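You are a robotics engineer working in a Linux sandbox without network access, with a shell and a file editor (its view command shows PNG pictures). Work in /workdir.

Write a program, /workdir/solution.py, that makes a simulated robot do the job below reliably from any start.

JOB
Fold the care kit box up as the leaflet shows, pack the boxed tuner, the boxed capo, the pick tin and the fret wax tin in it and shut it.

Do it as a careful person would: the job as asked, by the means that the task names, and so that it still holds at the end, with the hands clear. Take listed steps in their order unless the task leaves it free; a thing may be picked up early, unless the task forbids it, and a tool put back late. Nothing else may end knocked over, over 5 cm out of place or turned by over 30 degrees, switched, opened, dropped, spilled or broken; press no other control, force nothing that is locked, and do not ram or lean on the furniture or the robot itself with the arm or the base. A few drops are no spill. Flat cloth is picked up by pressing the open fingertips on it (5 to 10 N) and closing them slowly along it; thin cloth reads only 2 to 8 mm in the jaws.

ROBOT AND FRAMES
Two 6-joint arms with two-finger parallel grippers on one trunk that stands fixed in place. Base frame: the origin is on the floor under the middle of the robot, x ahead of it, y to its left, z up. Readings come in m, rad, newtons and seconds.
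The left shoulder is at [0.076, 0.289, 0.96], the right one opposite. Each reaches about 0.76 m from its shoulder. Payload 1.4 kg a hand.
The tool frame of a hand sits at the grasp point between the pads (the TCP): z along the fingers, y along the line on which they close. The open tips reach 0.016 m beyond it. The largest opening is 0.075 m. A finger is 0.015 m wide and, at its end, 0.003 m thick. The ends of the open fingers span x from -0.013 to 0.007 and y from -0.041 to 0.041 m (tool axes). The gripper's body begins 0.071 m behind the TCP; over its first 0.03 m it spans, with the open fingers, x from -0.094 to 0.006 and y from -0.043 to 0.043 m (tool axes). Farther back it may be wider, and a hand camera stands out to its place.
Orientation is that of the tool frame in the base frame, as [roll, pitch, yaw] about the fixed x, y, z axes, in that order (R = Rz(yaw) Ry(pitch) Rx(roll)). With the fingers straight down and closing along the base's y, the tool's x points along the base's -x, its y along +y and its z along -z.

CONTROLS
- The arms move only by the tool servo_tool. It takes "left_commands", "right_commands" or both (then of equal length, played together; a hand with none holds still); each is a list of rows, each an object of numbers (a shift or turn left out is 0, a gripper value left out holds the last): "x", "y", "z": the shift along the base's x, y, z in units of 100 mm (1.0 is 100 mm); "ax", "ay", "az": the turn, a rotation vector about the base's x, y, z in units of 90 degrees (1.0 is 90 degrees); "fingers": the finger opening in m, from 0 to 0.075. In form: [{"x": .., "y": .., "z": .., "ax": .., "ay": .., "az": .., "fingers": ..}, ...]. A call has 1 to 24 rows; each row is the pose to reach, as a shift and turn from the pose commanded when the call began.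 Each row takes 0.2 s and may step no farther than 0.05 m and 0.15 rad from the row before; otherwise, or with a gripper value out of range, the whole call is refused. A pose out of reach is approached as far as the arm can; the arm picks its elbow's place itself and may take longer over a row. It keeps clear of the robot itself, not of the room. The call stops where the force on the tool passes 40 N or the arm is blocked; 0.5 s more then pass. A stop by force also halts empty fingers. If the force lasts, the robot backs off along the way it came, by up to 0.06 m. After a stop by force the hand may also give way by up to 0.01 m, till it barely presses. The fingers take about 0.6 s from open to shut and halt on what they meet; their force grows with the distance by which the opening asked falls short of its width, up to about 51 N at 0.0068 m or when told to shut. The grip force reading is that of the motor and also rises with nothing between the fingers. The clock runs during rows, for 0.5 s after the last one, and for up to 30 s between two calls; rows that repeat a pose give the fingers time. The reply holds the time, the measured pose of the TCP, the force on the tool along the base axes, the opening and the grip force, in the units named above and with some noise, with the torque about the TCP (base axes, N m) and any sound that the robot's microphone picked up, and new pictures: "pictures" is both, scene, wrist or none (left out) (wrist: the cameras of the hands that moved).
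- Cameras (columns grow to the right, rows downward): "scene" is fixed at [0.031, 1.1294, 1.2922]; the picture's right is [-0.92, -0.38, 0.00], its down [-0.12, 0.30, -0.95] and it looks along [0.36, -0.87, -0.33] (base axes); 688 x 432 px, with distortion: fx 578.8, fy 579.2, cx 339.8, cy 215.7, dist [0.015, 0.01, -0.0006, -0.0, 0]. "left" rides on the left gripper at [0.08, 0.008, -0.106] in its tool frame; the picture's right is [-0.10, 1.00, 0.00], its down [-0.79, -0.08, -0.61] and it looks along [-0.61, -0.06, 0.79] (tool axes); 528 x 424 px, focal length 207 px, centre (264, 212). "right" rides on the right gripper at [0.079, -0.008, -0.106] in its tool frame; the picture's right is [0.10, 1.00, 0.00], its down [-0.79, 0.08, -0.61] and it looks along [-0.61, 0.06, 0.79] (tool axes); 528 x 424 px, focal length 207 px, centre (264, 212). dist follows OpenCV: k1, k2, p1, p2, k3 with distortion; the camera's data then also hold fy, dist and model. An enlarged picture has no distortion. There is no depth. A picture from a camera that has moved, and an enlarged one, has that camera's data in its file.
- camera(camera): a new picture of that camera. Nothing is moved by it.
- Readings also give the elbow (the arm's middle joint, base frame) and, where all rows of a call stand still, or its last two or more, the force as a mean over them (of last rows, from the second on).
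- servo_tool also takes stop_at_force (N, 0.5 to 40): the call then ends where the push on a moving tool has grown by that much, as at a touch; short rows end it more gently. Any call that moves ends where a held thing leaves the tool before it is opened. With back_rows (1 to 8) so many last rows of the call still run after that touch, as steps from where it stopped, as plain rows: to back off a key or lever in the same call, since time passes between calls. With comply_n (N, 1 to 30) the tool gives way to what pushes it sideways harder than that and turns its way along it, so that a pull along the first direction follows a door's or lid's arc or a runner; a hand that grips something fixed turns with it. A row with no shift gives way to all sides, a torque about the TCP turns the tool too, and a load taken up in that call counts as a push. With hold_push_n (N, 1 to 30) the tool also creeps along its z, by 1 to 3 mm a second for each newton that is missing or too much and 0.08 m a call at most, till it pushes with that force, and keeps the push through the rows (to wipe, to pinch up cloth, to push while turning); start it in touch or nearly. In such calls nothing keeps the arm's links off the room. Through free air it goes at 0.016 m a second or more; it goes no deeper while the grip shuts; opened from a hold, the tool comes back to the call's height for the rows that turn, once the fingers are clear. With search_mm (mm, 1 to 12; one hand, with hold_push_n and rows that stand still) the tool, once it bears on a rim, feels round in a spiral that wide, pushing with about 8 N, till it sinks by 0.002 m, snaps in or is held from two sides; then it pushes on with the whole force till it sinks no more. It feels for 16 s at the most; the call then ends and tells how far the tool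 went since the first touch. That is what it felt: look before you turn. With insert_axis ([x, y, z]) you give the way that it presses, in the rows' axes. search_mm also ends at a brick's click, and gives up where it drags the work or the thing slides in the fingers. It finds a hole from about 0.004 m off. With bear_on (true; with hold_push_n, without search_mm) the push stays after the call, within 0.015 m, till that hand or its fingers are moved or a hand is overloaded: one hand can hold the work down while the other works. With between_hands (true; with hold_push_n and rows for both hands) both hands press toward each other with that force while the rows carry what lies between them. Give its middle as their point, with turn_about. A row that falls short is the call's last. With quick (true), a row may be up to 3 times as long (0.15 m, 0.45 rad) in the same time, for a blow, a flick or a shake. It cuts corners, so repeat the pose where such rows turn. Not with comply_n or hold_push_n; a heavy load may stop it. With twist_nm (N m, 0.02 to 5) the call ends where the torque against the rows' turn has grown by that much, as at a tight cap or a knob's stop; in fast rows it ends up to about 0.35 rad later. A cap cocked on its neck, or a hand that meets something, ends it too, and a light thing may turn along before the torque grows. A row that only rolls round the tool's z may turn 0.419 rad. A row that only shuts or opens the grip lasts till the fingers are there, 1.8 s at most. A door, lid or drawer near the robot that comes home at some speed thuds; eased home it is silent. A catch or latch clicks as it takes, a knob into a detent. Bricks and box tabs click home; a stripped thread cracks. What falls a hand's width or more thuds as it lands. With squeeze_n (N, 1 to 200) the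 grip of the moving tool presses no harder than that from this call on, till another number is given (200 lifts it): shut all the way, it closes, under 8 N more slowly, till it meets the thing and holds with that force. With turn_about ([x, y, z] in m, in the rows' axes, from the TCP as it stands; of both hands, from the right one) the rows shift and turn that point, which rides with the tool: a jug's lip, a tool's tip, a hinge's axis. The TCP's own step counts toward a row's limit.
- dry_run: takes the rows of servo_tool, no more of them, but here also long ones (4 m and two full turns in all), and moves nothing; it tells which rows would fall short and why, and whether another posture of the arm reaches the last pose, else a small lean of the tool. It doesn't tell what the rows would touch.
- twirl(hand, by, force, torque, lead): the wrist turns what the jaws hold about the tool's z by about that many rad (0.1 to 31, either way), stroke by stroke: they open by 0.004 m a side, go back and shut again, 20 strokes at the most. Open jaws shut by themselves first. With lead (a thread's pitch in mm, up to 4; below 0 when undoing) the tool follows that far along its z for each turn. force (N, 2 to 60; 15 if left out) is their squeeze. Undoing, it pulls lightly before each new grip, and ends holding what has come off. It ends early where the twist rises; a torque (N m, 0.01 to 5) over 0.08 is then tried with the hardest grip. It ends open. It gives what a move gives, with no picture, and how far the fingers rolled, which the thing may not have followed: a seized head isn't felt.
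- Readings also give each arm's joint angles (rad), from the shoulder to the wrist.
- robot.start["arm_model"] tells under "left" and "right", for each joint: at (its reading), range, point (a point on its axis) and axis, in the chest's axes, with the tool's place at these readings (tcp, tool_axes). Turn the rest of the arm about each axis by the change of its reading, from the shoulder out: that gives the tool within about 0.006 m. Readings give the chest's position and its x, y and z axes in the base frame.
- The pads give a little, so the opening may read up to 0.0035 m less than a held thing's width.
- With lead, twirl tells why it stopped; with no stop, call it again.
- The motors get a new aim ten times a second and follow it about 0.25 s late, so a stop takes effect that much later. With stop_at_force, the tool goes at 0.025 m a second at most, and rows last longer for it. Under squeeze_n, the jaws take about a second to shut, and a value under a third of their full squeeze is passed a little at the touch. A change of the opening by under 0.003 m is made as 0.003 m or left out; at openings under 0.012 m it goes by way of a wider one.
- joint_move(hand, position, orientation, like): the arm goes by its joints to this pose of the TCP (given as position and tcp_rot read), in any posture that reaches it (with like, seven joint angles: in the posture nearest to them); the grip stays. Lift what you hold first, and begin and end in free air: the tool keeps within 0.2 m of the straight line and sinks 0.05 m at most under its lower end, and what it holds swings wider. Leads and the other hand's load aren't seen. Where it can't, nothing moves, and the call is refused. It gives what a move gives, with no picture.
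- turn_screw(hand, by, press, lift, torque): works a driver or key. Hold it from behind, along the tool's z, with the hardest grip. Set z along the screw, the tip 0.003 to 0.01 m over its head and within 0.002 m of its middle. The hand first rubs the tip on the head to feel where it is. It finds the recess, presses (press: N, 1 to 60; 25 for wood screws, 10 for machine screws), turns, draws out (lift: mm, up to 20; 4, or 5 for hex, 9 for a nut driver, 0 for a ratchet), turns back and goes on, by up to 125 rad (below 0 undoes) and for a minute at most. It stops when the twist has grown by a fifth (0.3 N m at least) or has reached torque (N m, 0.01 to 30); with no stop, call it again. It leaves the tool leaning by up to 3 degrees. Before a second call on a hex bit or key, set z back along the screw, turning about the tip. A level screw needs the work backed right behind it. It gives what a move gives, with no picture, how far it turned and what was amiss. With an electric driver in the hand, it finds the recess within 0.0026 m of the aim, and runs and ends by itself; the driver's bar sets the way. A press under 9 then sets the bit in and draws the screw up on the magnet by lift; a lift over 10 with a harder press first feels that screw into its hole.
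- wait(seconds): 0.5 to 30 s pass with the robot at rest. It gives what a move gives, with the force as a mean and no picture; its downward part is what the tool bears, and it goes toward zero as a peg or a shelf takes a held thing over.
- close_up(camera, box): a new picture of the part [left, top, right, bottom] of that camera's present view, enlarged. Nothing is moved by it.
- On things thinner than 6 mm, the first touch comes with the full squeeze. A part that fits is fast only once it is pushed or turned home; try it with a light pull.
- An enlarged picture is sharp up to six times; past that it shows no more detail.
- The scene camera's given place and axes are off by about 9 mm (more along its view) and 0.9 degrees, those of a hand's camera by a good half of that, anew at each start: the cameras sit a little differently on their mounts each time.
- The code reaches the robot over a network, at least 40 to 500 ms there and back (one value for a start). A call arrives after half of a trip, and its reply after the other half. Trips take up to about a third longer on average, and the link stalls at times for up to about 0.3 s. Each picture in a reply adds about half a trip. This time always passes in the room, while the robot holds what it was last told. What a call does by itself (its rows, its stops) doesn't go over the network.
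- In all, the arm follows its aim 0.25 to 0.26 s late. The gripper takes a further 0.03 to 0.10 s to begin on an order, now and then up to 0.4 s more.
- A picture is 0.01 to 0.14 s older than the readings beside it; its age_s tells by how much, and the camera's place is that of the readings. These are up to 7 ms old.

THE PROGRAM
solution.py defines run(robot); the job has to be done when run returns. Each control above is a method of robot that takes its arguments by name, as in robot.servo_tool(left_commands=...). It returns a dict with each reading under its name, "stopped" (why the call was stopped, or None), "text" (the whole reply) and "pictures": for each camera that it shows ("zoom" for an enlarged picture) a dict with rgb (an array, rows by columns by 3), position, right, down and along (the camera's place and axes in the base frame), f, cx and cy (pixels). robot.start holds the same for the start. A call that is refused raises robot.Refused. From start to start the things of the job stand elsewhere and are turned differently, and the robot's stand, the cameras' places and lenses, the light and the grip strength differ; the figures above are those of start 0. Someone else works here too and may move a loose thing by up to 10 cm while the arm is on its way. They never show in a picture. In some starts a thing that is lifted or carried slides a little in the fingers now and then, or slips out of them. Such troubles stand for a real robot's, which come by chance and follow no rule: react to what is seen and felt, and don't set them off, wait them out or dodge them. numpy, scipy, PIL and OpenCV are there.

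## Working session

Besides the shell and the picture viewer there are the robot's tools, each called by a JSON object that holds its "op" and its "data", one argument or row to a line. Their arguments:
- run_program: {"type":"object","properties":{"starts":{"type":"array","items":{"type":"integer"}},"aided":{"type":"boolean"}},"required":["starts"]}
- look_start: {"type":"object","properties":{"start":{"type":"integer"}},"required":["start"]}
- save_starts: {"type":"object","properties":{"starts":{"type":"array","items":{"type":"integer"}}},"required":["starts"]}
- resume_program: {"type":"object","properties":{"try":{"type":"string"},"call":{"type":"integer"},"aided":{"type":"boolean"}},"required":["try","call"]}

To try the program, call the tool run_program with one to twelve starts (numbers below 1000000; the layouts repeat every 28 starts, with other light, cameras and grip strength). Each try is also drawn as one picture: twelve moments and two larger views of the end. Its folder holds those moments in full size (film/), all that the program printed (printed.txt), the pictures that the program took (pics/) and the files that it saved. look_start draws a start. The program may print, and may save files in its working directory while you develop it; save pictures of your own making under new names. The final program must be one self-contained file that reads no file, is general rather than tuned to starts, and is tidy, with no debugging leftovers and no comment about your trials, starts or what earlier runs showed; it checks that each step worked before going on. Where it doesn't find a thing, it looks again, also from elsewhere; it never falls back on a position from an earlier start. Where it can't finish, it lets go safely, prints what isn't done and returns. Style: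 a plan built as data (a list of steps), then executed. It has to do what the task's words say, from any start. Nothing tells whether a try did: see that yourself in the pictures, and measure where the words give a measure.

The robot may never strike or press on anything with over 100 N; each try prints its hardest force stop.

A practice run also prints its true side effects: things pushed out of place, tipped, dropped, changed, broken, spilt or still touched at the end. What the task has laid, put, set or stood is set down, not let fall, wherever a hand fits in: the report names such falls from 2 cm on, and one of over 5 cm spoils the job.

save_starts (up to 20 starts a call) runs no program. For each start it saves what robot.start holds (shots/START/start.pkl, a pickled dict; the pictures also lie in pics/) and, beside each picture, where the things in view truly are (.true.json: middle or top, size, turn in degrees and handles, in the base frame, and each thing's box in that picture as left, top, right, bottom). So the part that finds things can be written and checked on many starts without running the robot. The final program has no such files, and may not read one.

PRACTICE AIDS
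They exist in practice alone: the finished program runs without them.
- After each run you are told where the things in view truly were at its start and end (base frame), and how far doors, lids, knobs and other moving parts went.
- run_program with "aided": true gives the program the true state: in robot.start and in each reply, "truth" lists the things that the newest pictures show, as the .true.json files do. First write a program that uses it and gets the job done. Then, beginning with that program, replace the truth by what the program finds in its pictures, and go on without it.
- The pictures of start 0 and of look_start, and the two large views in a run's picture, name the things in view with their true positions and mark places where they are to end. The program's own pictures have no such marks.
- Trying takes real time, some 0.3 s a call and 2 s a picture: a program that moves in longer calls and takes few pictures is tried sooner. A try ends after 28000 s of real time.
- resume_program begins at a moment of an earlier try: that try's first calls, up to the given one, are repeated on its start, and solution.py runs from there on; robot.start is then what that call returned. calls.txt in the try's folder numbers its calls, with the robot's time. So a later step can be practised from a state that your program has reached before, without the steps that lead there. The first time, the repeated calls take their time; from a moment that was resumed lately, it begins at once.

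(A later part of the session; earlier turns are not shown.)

```bash
cd /workdir && cat src/g_pack.py src/h_plan.py && cat mk && cat sm
```

```text
SLOTS={'boxed tuner':(-37,26),'boxed capo':(37,28),'pick tin':(-35,-34),'fret wax tin':(35,-34)}
PAD=vec(-0.004,0,TIP-0.007)
Load=namedtuple('Load','hand solid good origin grasp')
Grip=namedtuple('Grip','cost hand goal width pitch across')
def grip_axes(yaw,lean,tilt=0):
    """The hand's axes with the jaws' line turned by yaw and tilted, and the wrist leaning about that line."""
    return turn(Z,yaw)@turn(X,tilt)@turn(Y,lean)@DOWN
def holding(job,h,point,R,opening):
    """The goal that has a point between the pads, drawn back as far as the fingers must be to stay off the ground."""
    goal=Goal(point-R@PAD,R,opening,at=PAD); balls=job.body(h,goal).balls[:HAND]
    floor=job.board.level(balls[:,:3],0.004)+2*HALF*PANELS['base'].covers((balls[:,:3]-job.t)@job.R)
    return goal.backed(max(0,0.0025-np.min(balls[:,2]-balls[:,3]-floor))/-R[2,2])
def fits(job,h,goal,good):
    """Whether a hand can come down to a goal at a good, and go up again, without touching anything else."""
    frames=job.frames()
    for g in(goal,goal.raised(0.025),goal.raised(0.065)):
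        body=job.body(h,g)
        if job.slack(body,good)<0 or card_gap(body.above(BOARD_Z+0.009),frames)<0.002: return False
    return True
def grips(job,good,hands=SIDE):
    """Ways to take a good: with its width between the jaws, how far the fingers pitch from its down, and which axis is across."""
    normal=good.R[:,2]*np.sign(good.R[2,2]+1e-9); lines=[]
    if not good.round: lines=[(good.R[:,k],k) for k in(0,1)]
    elif normal[2]>0.5: lines=[(unit(np.cross(normal,turn(Z,a)@X)),1) for a in range(0,180,15)]
    else: lines=[(unit(np.cross(normal,Z)),1)]
    for (line,k),sign in itertools.product(lines,(1,-1)):
        line=line*sign; slope=np.degrees(np.arcsin(line[2])); width=2*good.half[k]
        if abs(slope)>35: continue
        for h,lean,lack in itertools.product(hands,(0,-12,12,-24,24,-36,34),(0,-9,9,-18,18)):
            R=grip_axes(heading(line)-90,lean,slope+lack); goal=Goal(good.p-R@PAD,R,OPEN); q,_,leeway=job.rig.arms[h].aim(goal.raised(0.065))
            if leeway<0.11: continue
            pitch=np.degrees(np.arctan2(normal@R[:,0],-normal@R[:,2]))
            cost=abs(lean)/4+abs(slope)/2+lack**2/12+25*(width>0.055)+abs(q[5])*2+abs(good.p[1]-0.3*SIDE[h])*30
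            yield Grip(cost+job.penalty(h,goal),h,goal,width,pitch,k)
def usable_grip(job,good,grip):
    """The grip with the widest opening that has room at the good; None if none has."""
    for spare in(0.026,0.012):
        goal=holding(job,grip.hand,good.p,grip.goal.R,min(OPEN,grip.width+spare))
        if goal.gap(grip.goal)[0]<0.008 and fits(job,grip.hand,goal,good): return grip._replace(goal=goal)
    return None
def put_downs(job,good,grip,spot,yaws):
    """Ways to set a gripped good down flat at a spot, with the jaws' line at one of the yaws: cost and goal."""
    found=[]
    for yaw,lack in itertools.product(yaws,(0,-11,11,-22,22)):
        lean=(grip.pitch+90)%180-90+lack
        for lean in(lean,lean-180*np.sign(lean)):
            if -40<lean<36:
                R=grip_axes(yaw,lean); point=spot+Z*(good.half[2]+good.radius*sin(abs(lack)))
                goal=Goal(point-R@(grip.goal.R.T@(good.p-grip.goal.p)),R,grip.width+0.008,at=PAD)
                found.append((abs(lean)/4+lack**2/6+abs(inverse(grip.hand,point,R)[0][5])*2+job.penalty(grip.hand,goal),goal))
    return next((way for way in sorted(found,key=lambda f:f[0]) if fits(job,grip.hand,way[1],good)),None)
def best_carry(job,good,places,hands=SIDE):
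    """The cheapest grip and goal for taking a good to one of the places (cost, spot, axes of the spot or None)."""
    best=None
    for grip in sorted(grips(job,good,hands),key=lambda g:g.cost):
        if best and grip.cost>best[0]-places[0][0]: break
        grip=usable_grip(job,good,grip)
        for price,spot,yaw in places if grip else():
            if best and grip.cost+price>best[0]: break
            yaws=range(0,360,30) if yaw is None or good.round else [yaw+90*(1-grip.across)+half for half in(0,180)]
            found=put_downs(job,good,grip,spot,yaws)
            if found and (not best or grip.cost+price+found[0]<best[0]): best=(grip.cost+price+found[0],grip,found[1],spot)
    return best
def carry(job,good,places):
    """Picks a good up and sets it down at one of the places."""
    rig=job.rig; hands=SIDE
    for _ in range(5):
        plan=best_carry(job,good,places(),hands) or best_carry(job,good,places())
        if not plan: raise Trouble(f'no hand can move the {good.name}')
        _,grip,down,spot=plan; h=grip.hand; hands=[h]; above=grip.goal.raised(0.055).but(opening=OPEN); before,points=good.p,good.points()
        if not job.spot(job.view_from(h,above),good,before): job.seek(good)
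        elif cdist(points,good.points()).min(1).max()<0.012: break
    else: raise Trouble(f'the {good.name} does not stay in its place')
    job.chosen=[(h,grip.goal),(h,down)]; same=min(grips(job,good,hands),key=lambda g:g.goal.gap(grip.goal)[1])
    at=holding(job,h,good.p,grip.goal.R if good.round else same.goal.R,grip.goal.opening)
    rig.move(**{h:[at.raised(0.04),at.raised(0.008)]},step=0.02); rig.settle(h); rig.move(**{h:at},step=0.01,hold=0)
    closed=at.but(opening=0.0); rig.move(**{h:closed},squeeze=22,hold=4)
    def held(): return -0.007<rig.opening(h)-grip.width<0.005
    if not held():
        rig.move(**{h:[at,at,at.raised(0.06)]},squeeze=200)
        raise Trouble(f'the {good.name} is not between the fingers')
    job.load=Load(h,(good.points()-at.p)@at.R,good,good.p,at); good.p=None; rig.carrying=True; down=down.but(opening=0.0)
    try:
        job.travel(h,down.raised(0.06),look=True); before=job.t
        if not held(): raise Trouble(f'the {good.name} has slipped out of the fingers')
        if PANELS['base'].covers((spot-job.t)[None]@job.R)[0]: job.confirm(h); spot=spot+job.t-before; down=down.shifted(job.t-before)
        rig.move(**{h:down.raised(0.012)},step=0.02); rig.settle(h); rig.move(**{h:down},step=0.006,hold=2)
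    except Trouble:
        if not held(): job.load=None; good.p=vec(*rig.pose(h)[0][:2],BOARD_Z+good.half[2])
        raise
    finally: rig.carrying=False
    job.load=None; good.p=spot+Z*good.half[2]; good.R=turn(Z,heading(down.R[:,1])-90*grip.across); free=down.but(opening=grip.width+0.008)
    rig.move(**{h:[free]*4+[free.raised(0.065)]},step=0.015,squeeze=200,hold=0)
    view=job.view_from(h,free.raised(0.07).but(opening=OPEN))
    if not (job.trace(view,good) or job.spot(view,good,good.p)): job.seek(good)
def put_back(job):
    """Sets the held good down again where it was taken."""
    rig=job.rig; h,_,good,p,goal=job.load
    job.travel(h,goal.but(opening=0.0).raised(0.01)); rig.move(**{h:goal.but(opening=0.0)},step=0.006)
    job.load=None; good.p=p; rig.move(**{h:[goal]*4+[goal.raised(0.06)]},squeeze=200)
def work_gap(job,points):
    """How far points lie from the ground that the blank and the fingers take up at its present place and its stations."""
    ground=np.concatenate([corners((-0.15,0.15),(-0.35,0.235),[0])@turn(Z,yaw).T+(x,y,0) for x,y,yaw in(job.place,station(job,'out'),station(job,'home'))])
    bounds=ConvexHull(ground[:,:2]).equations
    return np.max(points[...,:2]@bounds[:,:2].T+bounds[:,2],-1)
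def free_spots(job,good):
    """Level spots in easy reach and out of the way, the nearest first."""
    board=job.board; spots=corners(np.arange(0.28,0.52,0.02),np.arange(-0.6,0.61,0.015),[0]); beyond=board.beyond(spots); x,y,_=board.local(spots).T
    ok=((beyond<-good.radius-0.004)|(beyond>good.radius+0.02))&(np.abs(x)<0.14)&(np.abs(y)<0.5)&(work_gap(job,spots)>good.radius+0.008)
    for other in job.lying(good): ok&=np.linalg.norm(spots[:,:2]-other.p[:2],axis=1)>good.radius+other.radius+0.03
    spots[:,2]=board.level(spots); costs=np.linalg.norm(spots-good.p,axis=1)*60+np.hypot(spots[:,0]-0.36,np.abs(spots[:,1])-0.33)*80
    order=[k for k in np.argsort(costs) if ok[k]]
    return [(costs[k],spots[k],None) for k in order[:24:3]]
def clear_way(job):
    """Sets aside the goods that lie where the blank and the fingers have to go."""
    def in_the_way(): return sorted((good for good in job.lying() if work_gap(job,good.points()).min()<0),key=lambda good:-work_gap(job,good.p))
    for good in in_the_way(): carry(job,good,lambda:free_spots(job,good))
    return not in_the_way()
def is_packed(job,good):
    if good.p is None or abs(good.R[2,2])<0.95: return False
    x,y,_=((good.points()-job.t)@job.R*1000).T; slot=job.at(*SLOTS[good.name])
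    return np.abs(x).max()<78 and -69<y.min() and y.max()<59 and np.linalg.norm((good.p-slot)[:2])<0.013
def pack(job,name):
    """Puts a good in its place in the box, by way of a nearer spot where no one grip will do."""
    good=job.goods[name]
    if is_packed(job,good): return True
    def places(): return [(0,job.at(*SLOTS[name]),job.place[2])]+[(25+cost/4,spot,yaw) for cost,spot,yaw in free_spots(job,good)]
    if good.p is None: job.seek(good)
    carry(job,good,places)
    return is_packed(job,good)
def check_packing(job):
    """Looks into the box for all four goods, and packs again any that is not in its place."""
    astray=list(job.goods.values()); tried=[]
    for _ in range(3):
        view=astray and job.glance(job.at(0,0,10),0.13,tried)
        if view: job.measure([view]); astray=[good for good in astray if not (good.p is not None and job.trace(view,good) and is_packed(job,good))]
    for good in astray: job.seek(good); pack(job,good.name)
    return all(is_packed(job,good) for good in job.goods.values())
Step=namedtuple('Step','what station action arguments tries')
PLAN=[Step('find the blank',None,find_blank,(),3),
      Step('find the goods',None,find_goods,(),3),
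      Step('clear the way',None,clear_way,(),6),
      Step('start the inner wall','out',pry,('I',),7),
      Step('start the near side','out',pry,('N',),7),
      Step('fold the near side up','out',fold_over,('N',),4),
      Step('start the far side','home',pry,('F',),7),
      Step('fold the far side up','home',fold_over,('F',),4),
      Step('fold the far front ear in','home',fold_ear,('FF',),4),
      Step('fold the near front ear in','home',fold_ear,('NF',),4),
      Step('fold the far back ear in','home',fold_ear,('FB',),4),
      Step('fold the near back ear in','home',fold_ear,('NB',),4),
      Step('stand the far side up','home',set_upright,('F',),3),
      Step('stand the near side up','home',set_upright,('N',),3),
      Step('roll the front wall over','home',roll_front,(),6),
      Step('start the near wing','out',pry,('NW',),7),
      Step('fold the near wing up','out',fold_over,('NW',),4),
      Step('start the far wing','home',pry,('FW',),7),
      Step('fold the far wing up','home',fold_over,('FW',),4),
      Step('start the lid flap','home',pry,('LF',),7),
      Step('fold the lid flap up','home',fold_over,('LF',),4),
      Step('start the back wall','home',start_back,(),4),
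      Step('raise the back wall','home',raise_back,(),4),
      *(Step(f'pack the {name}','home',pack,(name,),7) for name in SLOTS),
      Step('check the packing','home',check_packing,(),4),
      Step('shut the lid','home',shut,(),5)]
def let_go(job):
    """Sets down what is held, takes the load off the card, and draws both hands back."""
    rig=job.rig
    if job.load: put_back(job)
    for h in SIDE:
        with suppress(Trouble):
            if rig.pose(h)[0][2]<0.93: rig.withdraw(h)
    for h in [*SIDE]*2:
        with suppress(Trouble): job.park(h)
    for h in SIDE:
        if not job.is_parked(h): rig.by_joints(h,parked(h))
def carry_out(job,step):
    """Tries a step till its check passes; after a trouble the hands let go and the box is looked at anew."""
    troubled=False; job.chosen=[]; job.shunned=[]
    for _ in range(step.tries):
        try:
            if troubled:
                let_go(job)
                if job.board: job.inspect()
            troubled=False
            if step.station: keep_station(job,step.station)
            if step.action(job,*step.arguments): return True
        except (Trouble,job.rig.robot.Refused) as trouble:
            print(f'{step.what}: {trouble}'); troubled=True; job.shunned+=job.chosen
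    return False
def run(robot):
    job=Job(robot); left=list(itertools.dropwhile(lambda step:carry_out(job,step),PLAN))
    try: let_go(job)
    except (Trouble,robot.Refused) as trouble: print(f'the hands are not clear: {trouble}')
    print('Not done: '+', '.join(step.what for step in left) if left else 'The box is folded, packed and shut.')
#!/bin/bash
# mk "python line" [try step[:extra python]]...: build the development solution.py; with try and step, the program's state before that step is put in
cd /workdir; cat src/*.py dev/dbg.py > solution.py; echo "$1" >> solution.py; shift
if [ -n "$1" ]; then python3 - "$@" >> solution.py <<'P'
import sys,glob,pickle,base64,zlib
out=[]
for t,k in zip(sys.argv[1::2],sys.argv[2::2]):
    k,_,extra=k.partition(':'); f=glob.glob(f'runs/{t}*/mark_{k}.z')[0]; b=open(f,'rb').read()
    sys.stderr.write(f"resume {f.split('/')[1]} call {pickle.loads(zlib.decompress(b))['n']}\n"); out.append((base64.b64encode(b).decode(),extra))
print('RESUME=',repr(out))
P
fi
#!/bin/bash
# sm RUN : one line per step
python3 - $1 <<'P'
import sys,glob,re
for d in sorted(glob.glob(f'/workdir/runs/{sys.argv[1]}*')):
    print('==',d.split('/')[-1],end=''); 
    for l in open(d+'/log.txt'):
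        l=l.rstrip()
        if l.startswith('    #') or ' confirm [' in l or ('spot' in l and 'False' in l): continue
        if re.match(r'\d+ \w',l): print(' |'+l.split()[0]+':',end='')
        elif 'measure track' in l: print(' t'+''.join(re.findall(r'\[.*?\]',l)[:1]).replace(' ',''),end='')
        elif ' measure ' in l:
            w=l.split(); e=re.search(r'\[(.*?)\]',l).group(1); big=max(abs(int(x)) for x in e.split(','))>4
            print(' '+('' if w[2]=='True' else 'NOFIT ')+(f'[{e}]'.replace(' ','') if big else '')+(','.join(x for x in w if '=' in x) or '.')+('!@'+w[0] if 'WRONG' in l or big else ''),end='')
        elif ' spot ' in l:
            m=re.findall(r'\[(.*?)\]',l); e=max(abs(float(x)) for x in m[2].split()) if len(m)>2 else 0
            print(' s'+(f'({l.split()[0]} err {e:.0f})' if e>7 else ''),end='')
        else: print(' <'+l.strip()[:110]+'>',end='')
    print()
P
```

```bash
cd /workdir && for m in black autopep8 yapf pyflakes ruff; do python3 -c "import $m" 2>/dev/null && echo have $m; done; cat src/b_card.py; sed -n 1,240p src/c_see.py
```

```text
def both_sides(points): return list(points)+[(-x,y) for x,y in reversed(points)]
class Panel:
    """A flat part of the blank; its outline is in the axes of the unfolded blank."""
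    def __init__(self,parent,crease,outward,outline):
        self.parent=parent; self.outline=np.c_[np.array(outline)/1000,np.zeros(len(outline))]
        self.crease=vec(*crease,0)/1000; self.outward=vec(*outward,0); self.axis=np.cross(self.outward,Z)
        points,normals=[],[]
        for a,b in zip(self.outline,np.roll(self.outline,-1,0)):
            n=int(np.linalg.norm(b-a)/0.005)
            points+=[a+(b-a)*(i+0.5)/n for i in range(n)]; normals+=[unit(np.cross(b-a,Z))]*n
        self.points,self.normals=np.array(points),np.array(normals)
        self.bounds=ConvexHull(self.outline[:,:2]).equations
    def covers(self,points,margin=0.0): return (points[:,:2]@self.bounds[:,:2].T+self.bounds[:,2]<margin).all(1)
def make_panels():
    """The blank in mm: x across it, y toward the front wall, origin in the middle of the base."""
    P={'base':Panel(None,(0,0),(0,1),both_sides([(86.5,-76.6),(86.5,76.5)])),
       'W':Panel('base',(0,76.5),(0,1),both_sides([(86.8,76.5),(86.8,124.6)])),
       'T':Panel('W',(0,124.6),(0,1),both_sides([(83,124.6),(83,131.6)])),
       'I':Panel('T',(0,131.6),(0,1),both_sides([(81.7,131.6),(81.7,177),(64,177),(62,180),(31,180),(29,177)])),
       'B':Panel('base',(0,-76.6),(0,-1),both_sides([(86.5,-124.6),(86.5,-76.6)])),
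       'L':Panel('B',(0,-124.6),(0,-1),both_sides([(83,-268),(83,-124.6)])),
       'LF':Panel('L',(0,-267.8),(0,-1),both_sides([(65.5,-307.8),(77.5,-267.8)]))}
    wing=[(82,-261.5),(122,-246),(122,-174.5),(113.6,-158.3),(106.3,-146.3),(98,-137.7),(90,-132.7),(82,-131.3)]
    for n,s in(('F',1),('N',-1)):
        def mirrored(points,s=s): return [(s*x,y) for x,y in points][::s]
        P[n]=Panel('base',(s*86.5,0),(s,0),mirrored([(86.5,-73.6),(134.4,-73.6),(134.4,73.6),(86.5,73.6)]))
        P[n+'F']=Panel(n,(0,73.2),(0,1),mirrored([(89.5,73.2),(132.5,73.2),(132.5,113.5),(122,133.1),(89.5,133.1)]))
        P[n+'B']=Panel(n,(0,-73.2),(0,-1),mirrored([(89.5,-129.3),(122.5,-129.3),(132.5,-109),(132.5,-73.2),(89.5,-73.2)]))
        P[n+'W']=Panel('L',(s*82,0),(s,0),mirrored(wing))
    return P
PANELS=make_panels()
LOCKED={'W':90,'T':80,'I':99,'F':89,'N':89,'FF':90,'NF':90}
def panel_frames(R,t,angles):
    """For every panel, the rotation and shift from the unfolded blank's axes into the room."""
    frames={'base':(R,t)}
    for name,panel in PANELS.items():
        if panel.parent:
            R,t=frames[panel.parent]; fold=turn(panel.axis,angles.get(name,0))
            frames[name]=(R@fold,t+R@(panel.crease-fold@panel.crease))
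    return frames
def placed(frames,names,points):
    out=np.empty_like(points)
    for name in set(names):
        k=names==name; out[k]=points[k]@frames[name][0].T+frames[name][1]
    return out
def flat_outline():
    """Points and normals of the flat blank's outline, at the board's level."""
    points=np.concatenate([panel.points for panel in PANELS.values()]); normals=np.concatenate([panel.normals for panel in PANELS.values()])
    outer=~np.any([panel.covers(points+normals*0.008,0.002) for panel in PANELS.values()],0)
    return points[outer][::3]+Z*BOARD_Z,normals[outer][::3]
class Swing:
    """The plane in which a flap turns, so many mm along its crease."""
    def __init__(self,frames,name,along):
        panel=PANELS[name]; R,t=frames[panel.parent]
        self.origin=t+R@(panel.crease+np.abs(panel.axis)*along/1000); self.out,self.up,self.axis=R@panel.outward,R[:,2],R@panel.axis
    def ray(self,angle): return self.out*cos(angle)+self.up*sin(angle)
    def way(self,angle): return self.ray(angle+90)
    def back(self,angle,radius): return self.origin+self.ray(angle)*radius-self.way(angle)*HALF
class Board:
    """The packing board, which lies on the table."""
    def __init__(self,x,y,yaw): self.yaw,self.R,self.t=yaw,turn(Z,yaw),vec(x,y,0)
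    def local(self,points): return (points-self.t)@self.R
    def beyond(self,points):
        """How far points lie outside the board's edge; below zero over the board."""
        return np.max(np.abs(self.local(points)[...,:2])-BOARD_HALF,-1)
    def level(self,points,margin=0.0): return np.where(self.beyond(points)<margin,BOARD_Z,TABLE_Z)
    def leaflet_gap(self,balls):
        """How far the balls stay from the place behind the board where the leaflet leans."""
        x,y,z=self.local(balls[:,:3]).T
        return np.min(np.maximum(0.18+0.45*(z-TABLE_Z)-0.9*x,np.abs(y)-0.25)-balls[:,3])
    def outline(self,camera):
        """Points and normals of the board's edge as a camera sees it, in the board's axes."""
        along=np.linspace(-0.95,0.95,20); eye=self.local(camera.t); points,normals=[],[]
        for normal in(X,-X,Y,-Y):
            edge=(normal+np.outer(along,np.cross(Z,normal)))*vec(*BOARD_HALF,0)
            points.append(edge+Z*(TABLE_Z if (eye-edge[0])@normal>0 else BOARD_Z)); normals+=[normal]*len(along)
        return np.concatenate(points),np.array(normals)
    def rests(self,point,solid):
        """Heights and tips with which a solid can rest here: on the board, on the table, or leaning on the edge."""
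        local=self.local(point); k=np.argmax(np.abs(local[:2])-BOARD_HALF); out=self.R[:,k]*np.sign(local[k])
        beyond,reach,high=self.beyond(point),np.max(solid@out),np.max(solid[:,2])
        if beyond<0.005: yield BOARD_Z+high,np.eye(3)
        if beyond>reach-0.005: yield TABLE_Z+high,np.eye(3)
        if -0.002<beyond<reach+0.006:
            slope=min(0.6,(BOARD_Z-TABLE_Z)/(reach+max(0,beyond-0.3*high)))
            yield TABLE_Z+reach*slope+high*np.sqrt(1-slope**2),rot(np.cross(Z,out)*np.arcsin(slope))
class Good:
    """One of the things to pack: its size in mm, how much a tint speaks for it, and its pose once it has been seen."""
    def __init__(self,name,size,colour):
        self.name,self.half,self.colour=name,vec(*size)/2000,colour; self.round=size[0]==size[1]; self.p,self.R=None,np.eye(3)
        ring=[(cos(a),sin(a)) for a in range(0,360,10)] if self.round else corners((1,-1),(1,-1))
        self.solid=np.array([(x,y,z) for x,y in ring for z in(1,-1)])*self.half
        self.radius=np.hypot(*self.solid[0,:2])
    def points(self): return self.p+self.solid@self.R.T
    def postures(self):
        """Ways for the good to lie on a level top, and how unlikely they are."""
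        yaws=[turn(Z,a) for a in range(0,180,30)]
        if self.round: return [(0,np.eye(3))]+[(0.8,yaw@turn(X,90)) for yaw in yaws]
        return [(0,yaw) for yaw in yaws]+[(0.8,yaw@turn(axis,90)) for yaw in yaws for axis in(X,Y)]
    def gap(self,balls):
        local=np.abs((balls[:,:3]-self.p)@self.R)
        if self.round: local=np.c_[np.hypot(local[:,0],local[:,1]),np.zeros(len(local)),local[:,2]]
        return np.min(np.linalg.norm(np.maximum(local-self.half,0),axis=1)-balls[:,3])
def make_goods():
    goods=[Good('boxed tuner',(60,42,22),lambda red,blue:np.minimum(blue,-1.5*red)/0.2),
           Good('boxed capo',(66,36,18),lambda red,blue:(red+0.8*blue)/0.2),
           Good('pick tin',(48,48,17),lambda red,blue:(-blue-0.22)/0.2),
           Good('fret wax tin',(44,44,18),lambda red,blue:(-red-np.maximum(blue,0))/0.13)]
    return {good.name:good for good in goods}
class Camera:
    """A pinhole camera; the columns of R are the picture's right, its down, and the way it looks."""
    def __init__(self,R,t,f,centre): self.R,self.t,self.f,self.centre=R,t,f,centre
    def moved(self,x): return Camera(rot(x[3:6])@self.R,self.t+x[:3],self.f,self.centre)
    def carried(self,p,R): return Camera(R@self.R,p+R@self.t,self.f,self.centre)
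    def local(self,points): return (points-self.t)@self.R
    def pixels(self,points):
        q=self.local(points)
        return q[...,:2]/np.maximum(q[...,2:],1e-3)*self.f+self.centre
    def rays(self,uv): return np.c_[(uv-self.centre)/self.f,np.ones(len(uv))]@self.R.T
    def on_level(self,uv,z):
        """Where the rays through these pixels meet the level z."""
        rays=self.rays(uv)
        return self.t+rays*(z-self.t[2])/np.minimum(rays[:,2:],-1e-3)
    def fill_hull(self,image,points):
        points=points[self.local(points)[:,2]>0.01]
        if len(points)>2: cv2.fillConvexPoly(image,cv2.convexHull(np.round(np.clip(self.pixels(points),-4000,4000)).astype(np.int32)),1)
def hand_solids(opening):
    """Convex solids, in tool axes, that together cover a gripper."""
    sections=[(0,-0.011,0.003),(0.028,-0.033,0.008),(0.055,-0.06,0.018),(0.072,-0.093,0.022)]
    solids=[corners((-0.093,0.005),(-0.045,0.045),(-0.058,-0.088)),corners((-0.075,-0.013),(-0.03,0.03),(-0.088,-0.2))]
    for s in(1,-1):
        rings=[corners((back,0.005),(s*opening/2,s*(opening/2+thick)),[TIP-up]) for up,back,thick in sections]
        solids+=[np.r_[rings[0],rings[1]],np.concatenate(rings[1:])]
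    return solids
def sample(image,uv,outside=None):
    """An image's values at a grid of pixels; beyond its border the given value, or else the nearest one."""
    if not uv.size: return np.zeros(uv.shape[:-1])
    uv=np.clip(uv,-9999,9999).astype(np.float32); border={'borderMode':cv2.BORDER_REPLICATE} if outside is None else {'borderValue':outside}
    return cv2.remap(image,uv[...,0],uv[...,1],cv2.INTER_LINEAR,**border)
def falls(image,uv,normals,reach):
    """How steeply an image falls along the normals, at each whole pixel within reach of the points."""
    profile=sample(image,uv[:,None]+np.arange(-reach-1,reach+2)[:,None]*normals[:,None])
    return profile[:,:-2]-profile[:,2:]
def peaks(strength):
    """For each row, the offset of its peak from its middle, the nearer peaks being preferred, and its height."""
    reach=strength.shape[1]//2; steps=np.arange(1-reach,reach)
    k=np.argmax(strength[:,1:-1]*(1-0.4*(steps/(reach-1))**2),1); i=np.arange(len(k))
    a,b,c=strength[i,k],strength[i,k+1],strength[i,k+2]
    return steps[k]+np.clip(0.5*(a-c)/np.minimum(a-2*b+c,-1e-6),-1,1),b
class View:
    """A hand camera's picture with the arms' state at that moment."""
    def __init__(self,arm,picture,read,bent,opening,other):
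        self.arm,self.bent,self.opening,self.other=arm,bent,opening,other
        self.rgb=np.asarray(picture['rgb']); self.shape=self.rgb.shape[:2]; p,R=read
        axes=np.array([picture['right'],picture['down'],picture['along']]).T
        self.mount=Camera(R.T@axes,R.T@(picture['position']-p),picture['f'],vec(picture['cx'],picture['cy'])-0.5)
        smooth=cv2.GaussianBlur(self.rgb.astype(np.float32),(0,0),0.7)
        self.warmth=np.log((smooth[...,0]+15)/(smooth[...,2]+15)); self.light=np.log(smooth.sum(2)+60)
        self.tint=np.log((smooth[...,::2]+5)/(smooth[...,1:2]+5))
    def on_tool(self,x=None):
        x=self.arm.x if x is None else x
        camera=self.mount.moved(x[9:15]); camera.f*=1+x[15]
        return camera
    def camera(self,x=None): return self.on_tool(x).carried(*self.arm.pose(self.bent,x))
    def hidden(self,grow=4,solids=(),other=True):
        """Mask of the picture's border and of what its own hand, these solids in the room and the other hand cover."""
        own=np.pad(np.zeros(np.subtract(self.shape,2),np.uint8),1,constant_values=1); far=np.zeros_like(own); p,R,opening=self.other
        for solid in hand_solids(self.opening): self.on_tool().fill_hull(own,solid)
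        if other: solids=[*solids,*(p+solid@R.T for solid in hand_solids(opening)+[corners((-0.02,0.1),(-0.02,0.02),(-0.1,-0.13))])]
        for solid in solids: self.camera().fill_hull(far,solid)
        return np.float32(cv2.dilate(own,None,iterations=grow)|cv2.dilate(far,None,iterations=grow+3))
    def finger_edges(self):
        """Points on the outlines of the open fingers' ends: in tool axes, where they show, and their normals."""
        camera=self.on_tool(); up=np.arange(0.002,0.026,0.002); n=len(up); half=self.opening/2; found=[]
        shifts=corners(range(-26,27),range(-26,27))[:,None]
        for s in(1,-1):
            outer=np.c_[np.full(n,0.005),s*(half+0.0032+0.18*up),TIP-up]; inner=np.c_[-0.01-0.7*up,np.full(n,s*(half+0.0011)),TIP-up]
            points=np.r_[outer,inner,[[0.005,s*(half+0.0012),TIP]]]; uv=camera.pixels(points)
            a,b=unit(uv[n-1]-uv[0]),unit(uv[2*n-1]-uv[n])
            normals=np.array([[s*a[1],-s*a[0]]]*n+[[-s*b[1],s*b[0]]]*n+[[0,-1]])
            score=np.clip(sample(self.light,uv+shifts+2*normals)-sample(self.light,uv+shifts-2*normals),-0.5,0.5)
            uv=uv+shifts[np.argmax(score.mean(1)+0.15*score[:,-1])]
            offset,size=peaks(-falls(self.light,uv,normals,4)); ok=size>0.15
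            found.append((points[ok],(uv+offset[:,None]*normals)[ok],normals[ok]))
        return [np.concatenate(part) for part in zip(*found)]
def clear_of(hidden,uv): return sample(hidden,uv[None],1.0)[0]==0
def misses(camera,points,seen,normals): return np.sum((camera.pixels(points)-seen)*normals,1)
def card_depth(camera,frames,uv):
    """The depth at which each pixel's ray first meets the card."""
    rays=camera.rays(uv); depth=np.full(len(uv),np.inf)
    for name,(R,t) in frames.items():
        eye,ways=(camera.t-t)@R,rays@R; far=-eye[2]/(ways[:,2]+1e-12)
        hit=(far>0)&(far<depth)&PANELS[name].covers(eye+ways*far[:,None],0.0005); depth[hit]=far[hit]
    return depth
class Edges(namedtuple('Edges','names points uv normals on_board')):
    """Points of the card's edges: panels, unfolded places, pixels, normals there, and whether the board lies behind."""
    def only(self,chosen): return Edges(*(part[chosen] for part in self))
    def misses(self,camera,frames): return misses(camera,placed(frames,self.names,self.points),self.uv,self.normals)
    def contrast(self,view,reach):
        """How much each pixel near the points looks like the edge; one is a plain edge."""
        warmth,light=(falls(image,self.uv,self.normals,reach) for image in(view.warmth,view.light))
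        return np.where(self.on_board[:,None],warmth/0.08,np.maximum(np.abs(light)/0.14,np.abs(warmth)/0.1))
    def matched(self,view,reach):
        """The points that have an edge of the picture within reach, with the pixels of these edges."""
        offset,size=peaks(self.contrast(view,reach+1))
        return self._replace(uv=self.uv+offset[:,None]*self.normals).only(size>0.6)
def card_edges(camera,frames,hidden,board=None,panels=PANELS):
    """The edges of these panels that the camera sees against something farther away."""
    parts=[]
    for name in panels:
        panel=PANELS[name]; R,t=frames[name]; flat=panel.points+Z*HALF*np.sign((camera.t-t)@R[:,2])
        parts.append(([name]*len(flat),flat,flat@R.T+t,panel.normals@R.T*0.001,np.cross(Z,panel.normals)@R.T*0.001,[R[:,2]]*len(flat)))
    names,points,room,out,along,faces=map(np.concatenate,zip(*parts)); uv=camera.pixels(room); depth=camera.local(room)[:,2]
    normals=(camera.pixels(room+along)-uv)[:,::-1]*[1,-1]; length=np.linalg.norm(normals,axis=1)+1e-9
    normals*=(np.sign(np.sum(normals*(camera.pixels(room+out)-uv),1))/length)[:,None]
    behind=card_depth(camera,frames,np.concatenate([uv+d*normals for d in(-1,4,7)])).reshape(3,-1)-depth
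    shows=(depth>0.04)&(length>0.25)&(behind[0]>-0.003)&(behind[1:].min(0)>0.014)&clear_of(hidden,uv)&clear_of(hidden,uv+4*normals)
    bare=np.isinf(behind[1:].min(0)); beside=camera.t+camera.rays(uv+4*normals)*np.minimum(depth+behind[1],9)[:,None]
    shows&=np.abs(np.sum((beside-room)*faces,1))>0.005
    if board:
        beyond=board.beyond(camera.on_level(uv+3*normals,BOARD_Z)); shows&=~bare|(np.abs(beyond-0.003)>0.006); bare&=beyond<0
    return Edges(names,points,uv,normals,bare).only(shows)
def best_place(views,outlines,guess,spans,steps,width,polarity=1):
    """The score and the place (x, y, yaw) near a guess at which outlines (points, normals) best part warm from cold."""
    xs,ys,yaws=(middle+np.arange(-span,span+step/2,step) for middle,span,step in zip(guess,spans,steps))
    shifts=corners(xs,ys,[0])[:,None]; places=[]
    images=[np.where(view.hidden(10),np.float32(np.nan),cv2.GaussianBlur(view.warmth,(0,0),width*250)) for view in views]
    for yaw in yaws:
        score=np.zeros(len(shifts))
        for view,image,(points,normals) in zip(views,images,outlines):
            inner,outer=(sample(image,view.camera().pixels(shifts+(points+s*width*normals)@turn(Z,yaw).T),np.nan) for s in(-1,1))
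            score+=np.nansum(np.clip(polarity*(inner-outer),-0.2,0.2),1)/max(len(points),40)/len(views)
        places.append((score.max(),(*shifts[np.argmax(score),0,:2],yaw)))
    return max(places)
def search_board(views,near):
    """The packing board, and how well it shows."""
    place=(*near,0)
    for spans,steps,width in(((0.13,0.24,8),(0.012,0.012,4),0.012),((0.014,0.014,3),(0.002,0.002,0.75),0.004)):
        score,place=best_place(views,[Board(*place).outline(view.camera()) for view in views],place,spans,steps,width,-1)
    return Board(*place),score
def align(view,frames):
    """Finds the flat blank's edges in a picture whose aim may be some degrees off; None where too few show."""
    start=view.camera(); hidden=view.hidden(10); edges=card_edges(start,frames,hidden)
    if len(edges.uv)<25: return None
    room=placed(frames,edges.names,edges.points); soft=cv2.GaussianBlur(view.warmth,(0,0),2.5); steps=np.arange(-8,9)
    def score(x):
        uv=start.moved(x).pixels(room)[None]
        return np.clip(sample(soft,uv-5*edges.normals)-sample(soft,uv+5*edges.normals),-0.3,0.3).mean()
    x=max((np.r_[0,0,0,start.R@np.radians(w)] for w in corners(steps,steps,steps[::2]*0.7)),key=score)
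    for reach in(14,10,7,5,3,3):
        edges=card_edges(start.moved(x),frames,hidden); found=edges.matched(view,reach)
        if len(found.uv)<20: return None
        x,r,_=solve(lambda y:found.misses(start.moved(y),frames),x,np.r_[[0.015]*3,[0.07]*3],reach/3)
    found=found.only(np.abs(r)<1.2)
    return found if len(found.uv)>max(20,0.5*len(edges.uv)) else None
def calibrate(arms,shots,place):
    """Fits both arms' errors and the flat blank's place (x, y, yaw) to the shots (view, card edges, finger edges)."""
    def residuals(x):
        R,t=turn(Z,x[34]),vec(x[32],x[33],BOARD_Z+HALF); out=[]
        for view,edges,fingers in shots:
            own=x[:16] if view.arm.h=='left' else x[16:32]
            out+=[misses(view.camera(own),edges.points@R.T+t,edges.uv,edges.normals)*0.4,misses(view.on_tool(own),*fingers)]
        return np.concatenate(out)
    x=np.r_[arms['left'].x,arms['right'].x,place]; prior=np.r_[Arm.PRIOR,Arm.PRIOR,place]
    for scale in(30,8,2,1): x,r,_=solve(residuals,x,np.r_[Arm.SIGMA,Arm.SIGMA,0.05,0.05,10],scale,prior,2)
    arms['left'].x,arms['right'].x=x[:16],x[16:32]
    for arm in arms.values():
        arm.board_tint=np.median(np.concatenate([sample(view.tint,(edges.uv+7*edges.normals)[None])[0] for view,edges,_ in shots if view.arm is arm]),0)
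    return x[32:],np.median(np.abs(r))
def find_good(good,view,board,hidden):
    """The poses that explain patches of the good's colour in a picture, each with its misfit in mm."""
    camera=view.camera(); ways=np.array([(cos(a),sin(a)) for a in range(0,360,10)]); found=[]
    colour=good.colour(*np.moveaxis(view.tint-view.arm.board_tint,2,0))
    mask=cv2.morphologyEx(np.uint8((colour>1)&(view.hidden(1)==0)),cv2.MORPH_OPEN,None)
    count,labels=cv2.connectedComponents(cv2.dilate(mask,None,iterations=2)); labels*=mask
    for k in np.flatnonzero(np.bincount(labels.ravel(),minlength=count)[1:]>60)+1:
        patch=np.argwhere(labels==k)[:,::-1]; outer=patch[np.argmax(patch@ways.T,0)]; level=camera.on_level(outer,BOARD_Z+0.012)
        middle=(level.min(0)+level.max(0))/2; size=cv2.contourArea(np.float32(level[:,:2]))/good.radius**2
        free=clear_of(hidden,outer+3*ways); reach=np.sum(outer*ways,1)+1.2
        if not 0.6<size<8 or free.sum()<18 or board.beyond(middle)>0.17: continue
        def fit(doubt,p,R):
            def residuals(x): return (np.max(camera.pixels(p+x[:3]+good.solid@(rot(x[3:])@R).T)@ways.T,0)-reach)[free]
            x=np.zeros(6)
            for scale in(10,3,1.5): x,r,_=solve(residuals,x,vec(0.02,0.02,0.0004,0.012,0.012,0.5),scale,rounds=2)
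            return doubt+np.minimum(np.abs(r),4).mean()*camera.local(p)[2]/camera.f*1000,p+x[:3],rot(x[3:])@R
        level_fits=[fit(doubt,vec(*middle[:2],board.level(middle,0.01)+np.abs(R[2])@good.half),R)+(doubt,R) for doubt,R in good.postures()]
        _,p,R,doubt,posture=min(level_fits,key=lambda f:f[0]); R=turn(Z,np.degrees(rotvec(R@posture.T)[2]))@posture
        found.append(min((fit(doubt,vec(*p[:2],z),tip@R) for z,tip in board.rests(p,good.solid@R.T)),key=lambda f:f[0]))
    return found
def trace_good(good,view,hidden):
    """Looks for the outline of a level good's top close to where it was put; gives how well it shows, and its pose."""
    ways=np.array([(cos(a),sin(a),0) for a in range(5,360,10)]); image=np.dstack([view.tint,view.light]); found=[]
    reach=good.radius if good.round else np.min(good.half[:2]/np.abs(ways[:,:2]),1)[:,None]
    steps=np.linspace(-0.018,0.018,25); places=good.p+corners(steps,steps,[0])
    for yaw in[0] if good.round else range(-12,13,4):
        R=turn(Z,yaw)@good.R
        inner,outer=(view.camera().pixels(places[:,None]+(ways*(reach+d)+Z*good.half[2])@R.T) for d in(-0.0013,0.0013))
        edge=np.minimum(np.linalg.norm(sample(image,inner)-sample(image,outer),axis=2)/0.33,1); free=sample(hidden,outer,1.0)==0
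        support=np.sum(edge*free,1)/(free.sum(1)+3); k=np.argmax(support); found.append((support[k],places[k],R))
    return max(found,key=lambda f:f[0])
def family(name):
    """A panel and all that hang on it."""
    return [name]+[member for child,panel in PANELS.items() if panel.parent==name for member in family(child)]
class CardFit:
    """The box's place and fold angles, fitted to some pictures whose cameras may each be slightly off."""
    def __init__(self,views,board,solids,place,angles):
        self.views,self.board,self.place,self.angles=views,board,vec(*place),dict(angles)
        self.cameras=[view.camera() for view in views]; self.masks=[view.hidden(4,solids) for view in views]
    def frames(self,place=None,**angles):
        x,y,yaw=self.place if place is None else place
        return panel_frames(turn(Z,yaw),vec(x,y,BOARD_Z+HALF),{**self.angles,**angles})
    def edges(self,panels,**angles):
        frames=self.frames(**angles)
        return [card_edges(camera,frames,mask,self.board,panels) for camera,mask in zip(self.cameras,self.masks)]
    def support(self,panels,**angles):
        """For each point of these panels' edges, how well the pictures bear it out, from 0 to 1."""
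        return np.concatenate([np.clip(edges.contrast(view,1).max(1),0,1) for view,edges in zip(self.views,self.edges(panels,**angles))])
    def score(self,panels,**angles): return np.sum(self.support(panels,**angles)-0.5)
    def quality(self,panels):
        support=self.support(panels)
        return support.sum()/(len(support)+3)
    def scan(self,name,span):
        """Takes the angle, up to span from the present one, that the pictures bear out best where no other edge lies."""
        start=self.angles[name]; tried=np.arange(max(-4,start-span),min(start+span,116),2.0); moving=family(name)
        rest=copy.copy(self); rest.masks=[mask.copy() for mask in self.masks]
        for mask,edges in zip(rest.masks,self.edges([other for other in PANELS if other not in moving])):
            for uv in edges.uv.round().astype(int).tolist(): cv2.circle(mask,uv,3,1,-1)
        self.angles[name]=max(tried,key=lambda a:rest.score(moving,**{name:a})-abs(a-start)*0.05)
    def refine(self,panels,loose,shift,reaches):
        """Fits the place, the cameras and the loose angles to the edges of these panels."""
        place,cameras,angles=self.place,self.cameras,self.angles; count=3+6*len(cameras)
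        sigma=np.r_[shift,shift,shift*400,[0.001,0.001,0.001,0.005,0.005,0.005]*len(cameras),[4]*len(loose)]; x=np.zeros(len(sigma))
        def state(x):
            return place+x[:3],[c.moved(d) for c,d in zip(cameras,x[3:count].reshape(-1,6))],{**angles,**{n:angles[n]+d for n,d in zip(loose,x[count:])}}
        def residuals(x):
            place,cameras,angles=state(x); frames=self.frames(place,**angles)
            return np.concatenate([edges.misses(camera,frames)*np.where(edges.on_board,0.6,0.3) for edges,camera in zip(found,cameras)])
        for reach in reaches:
            found=[edges.matched(view,reach) for view,edges in zip(self.views,self.edges(panels))]
            x=solve(residuals,x,sigma,reach/5,rounds=2)[0]; self.place,self.cameras,self.angles=state(x)
    def search(self,panels,span):
        """Looks for the box anywhere within span of its last place."""
        R,t=turn(Z,self.place[2]),vec(*self.place[:2],0); outlines=[]
        for camera,edges in zip(self.cameras,self.edges(panels)):
            edges=edges.only(edges.on_board); room=placed(self.frames(),edges.names,edges.points)
            normals=camera.on_level(edges.uv+edges.normals,BOARD_Z)-camera.on_level(edges.uv,BOARD_Z)
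            outlines.append((((room-t)@R)[::2],(normals@R/np.linalg.norm(normals,axis=1)[:,None])[::2]))
        self.place=vec(*best_place(self.views,outlines,self.place,(span,span,span*250),(span/16,span/16,span*30),span/16+0.002)[1])
```

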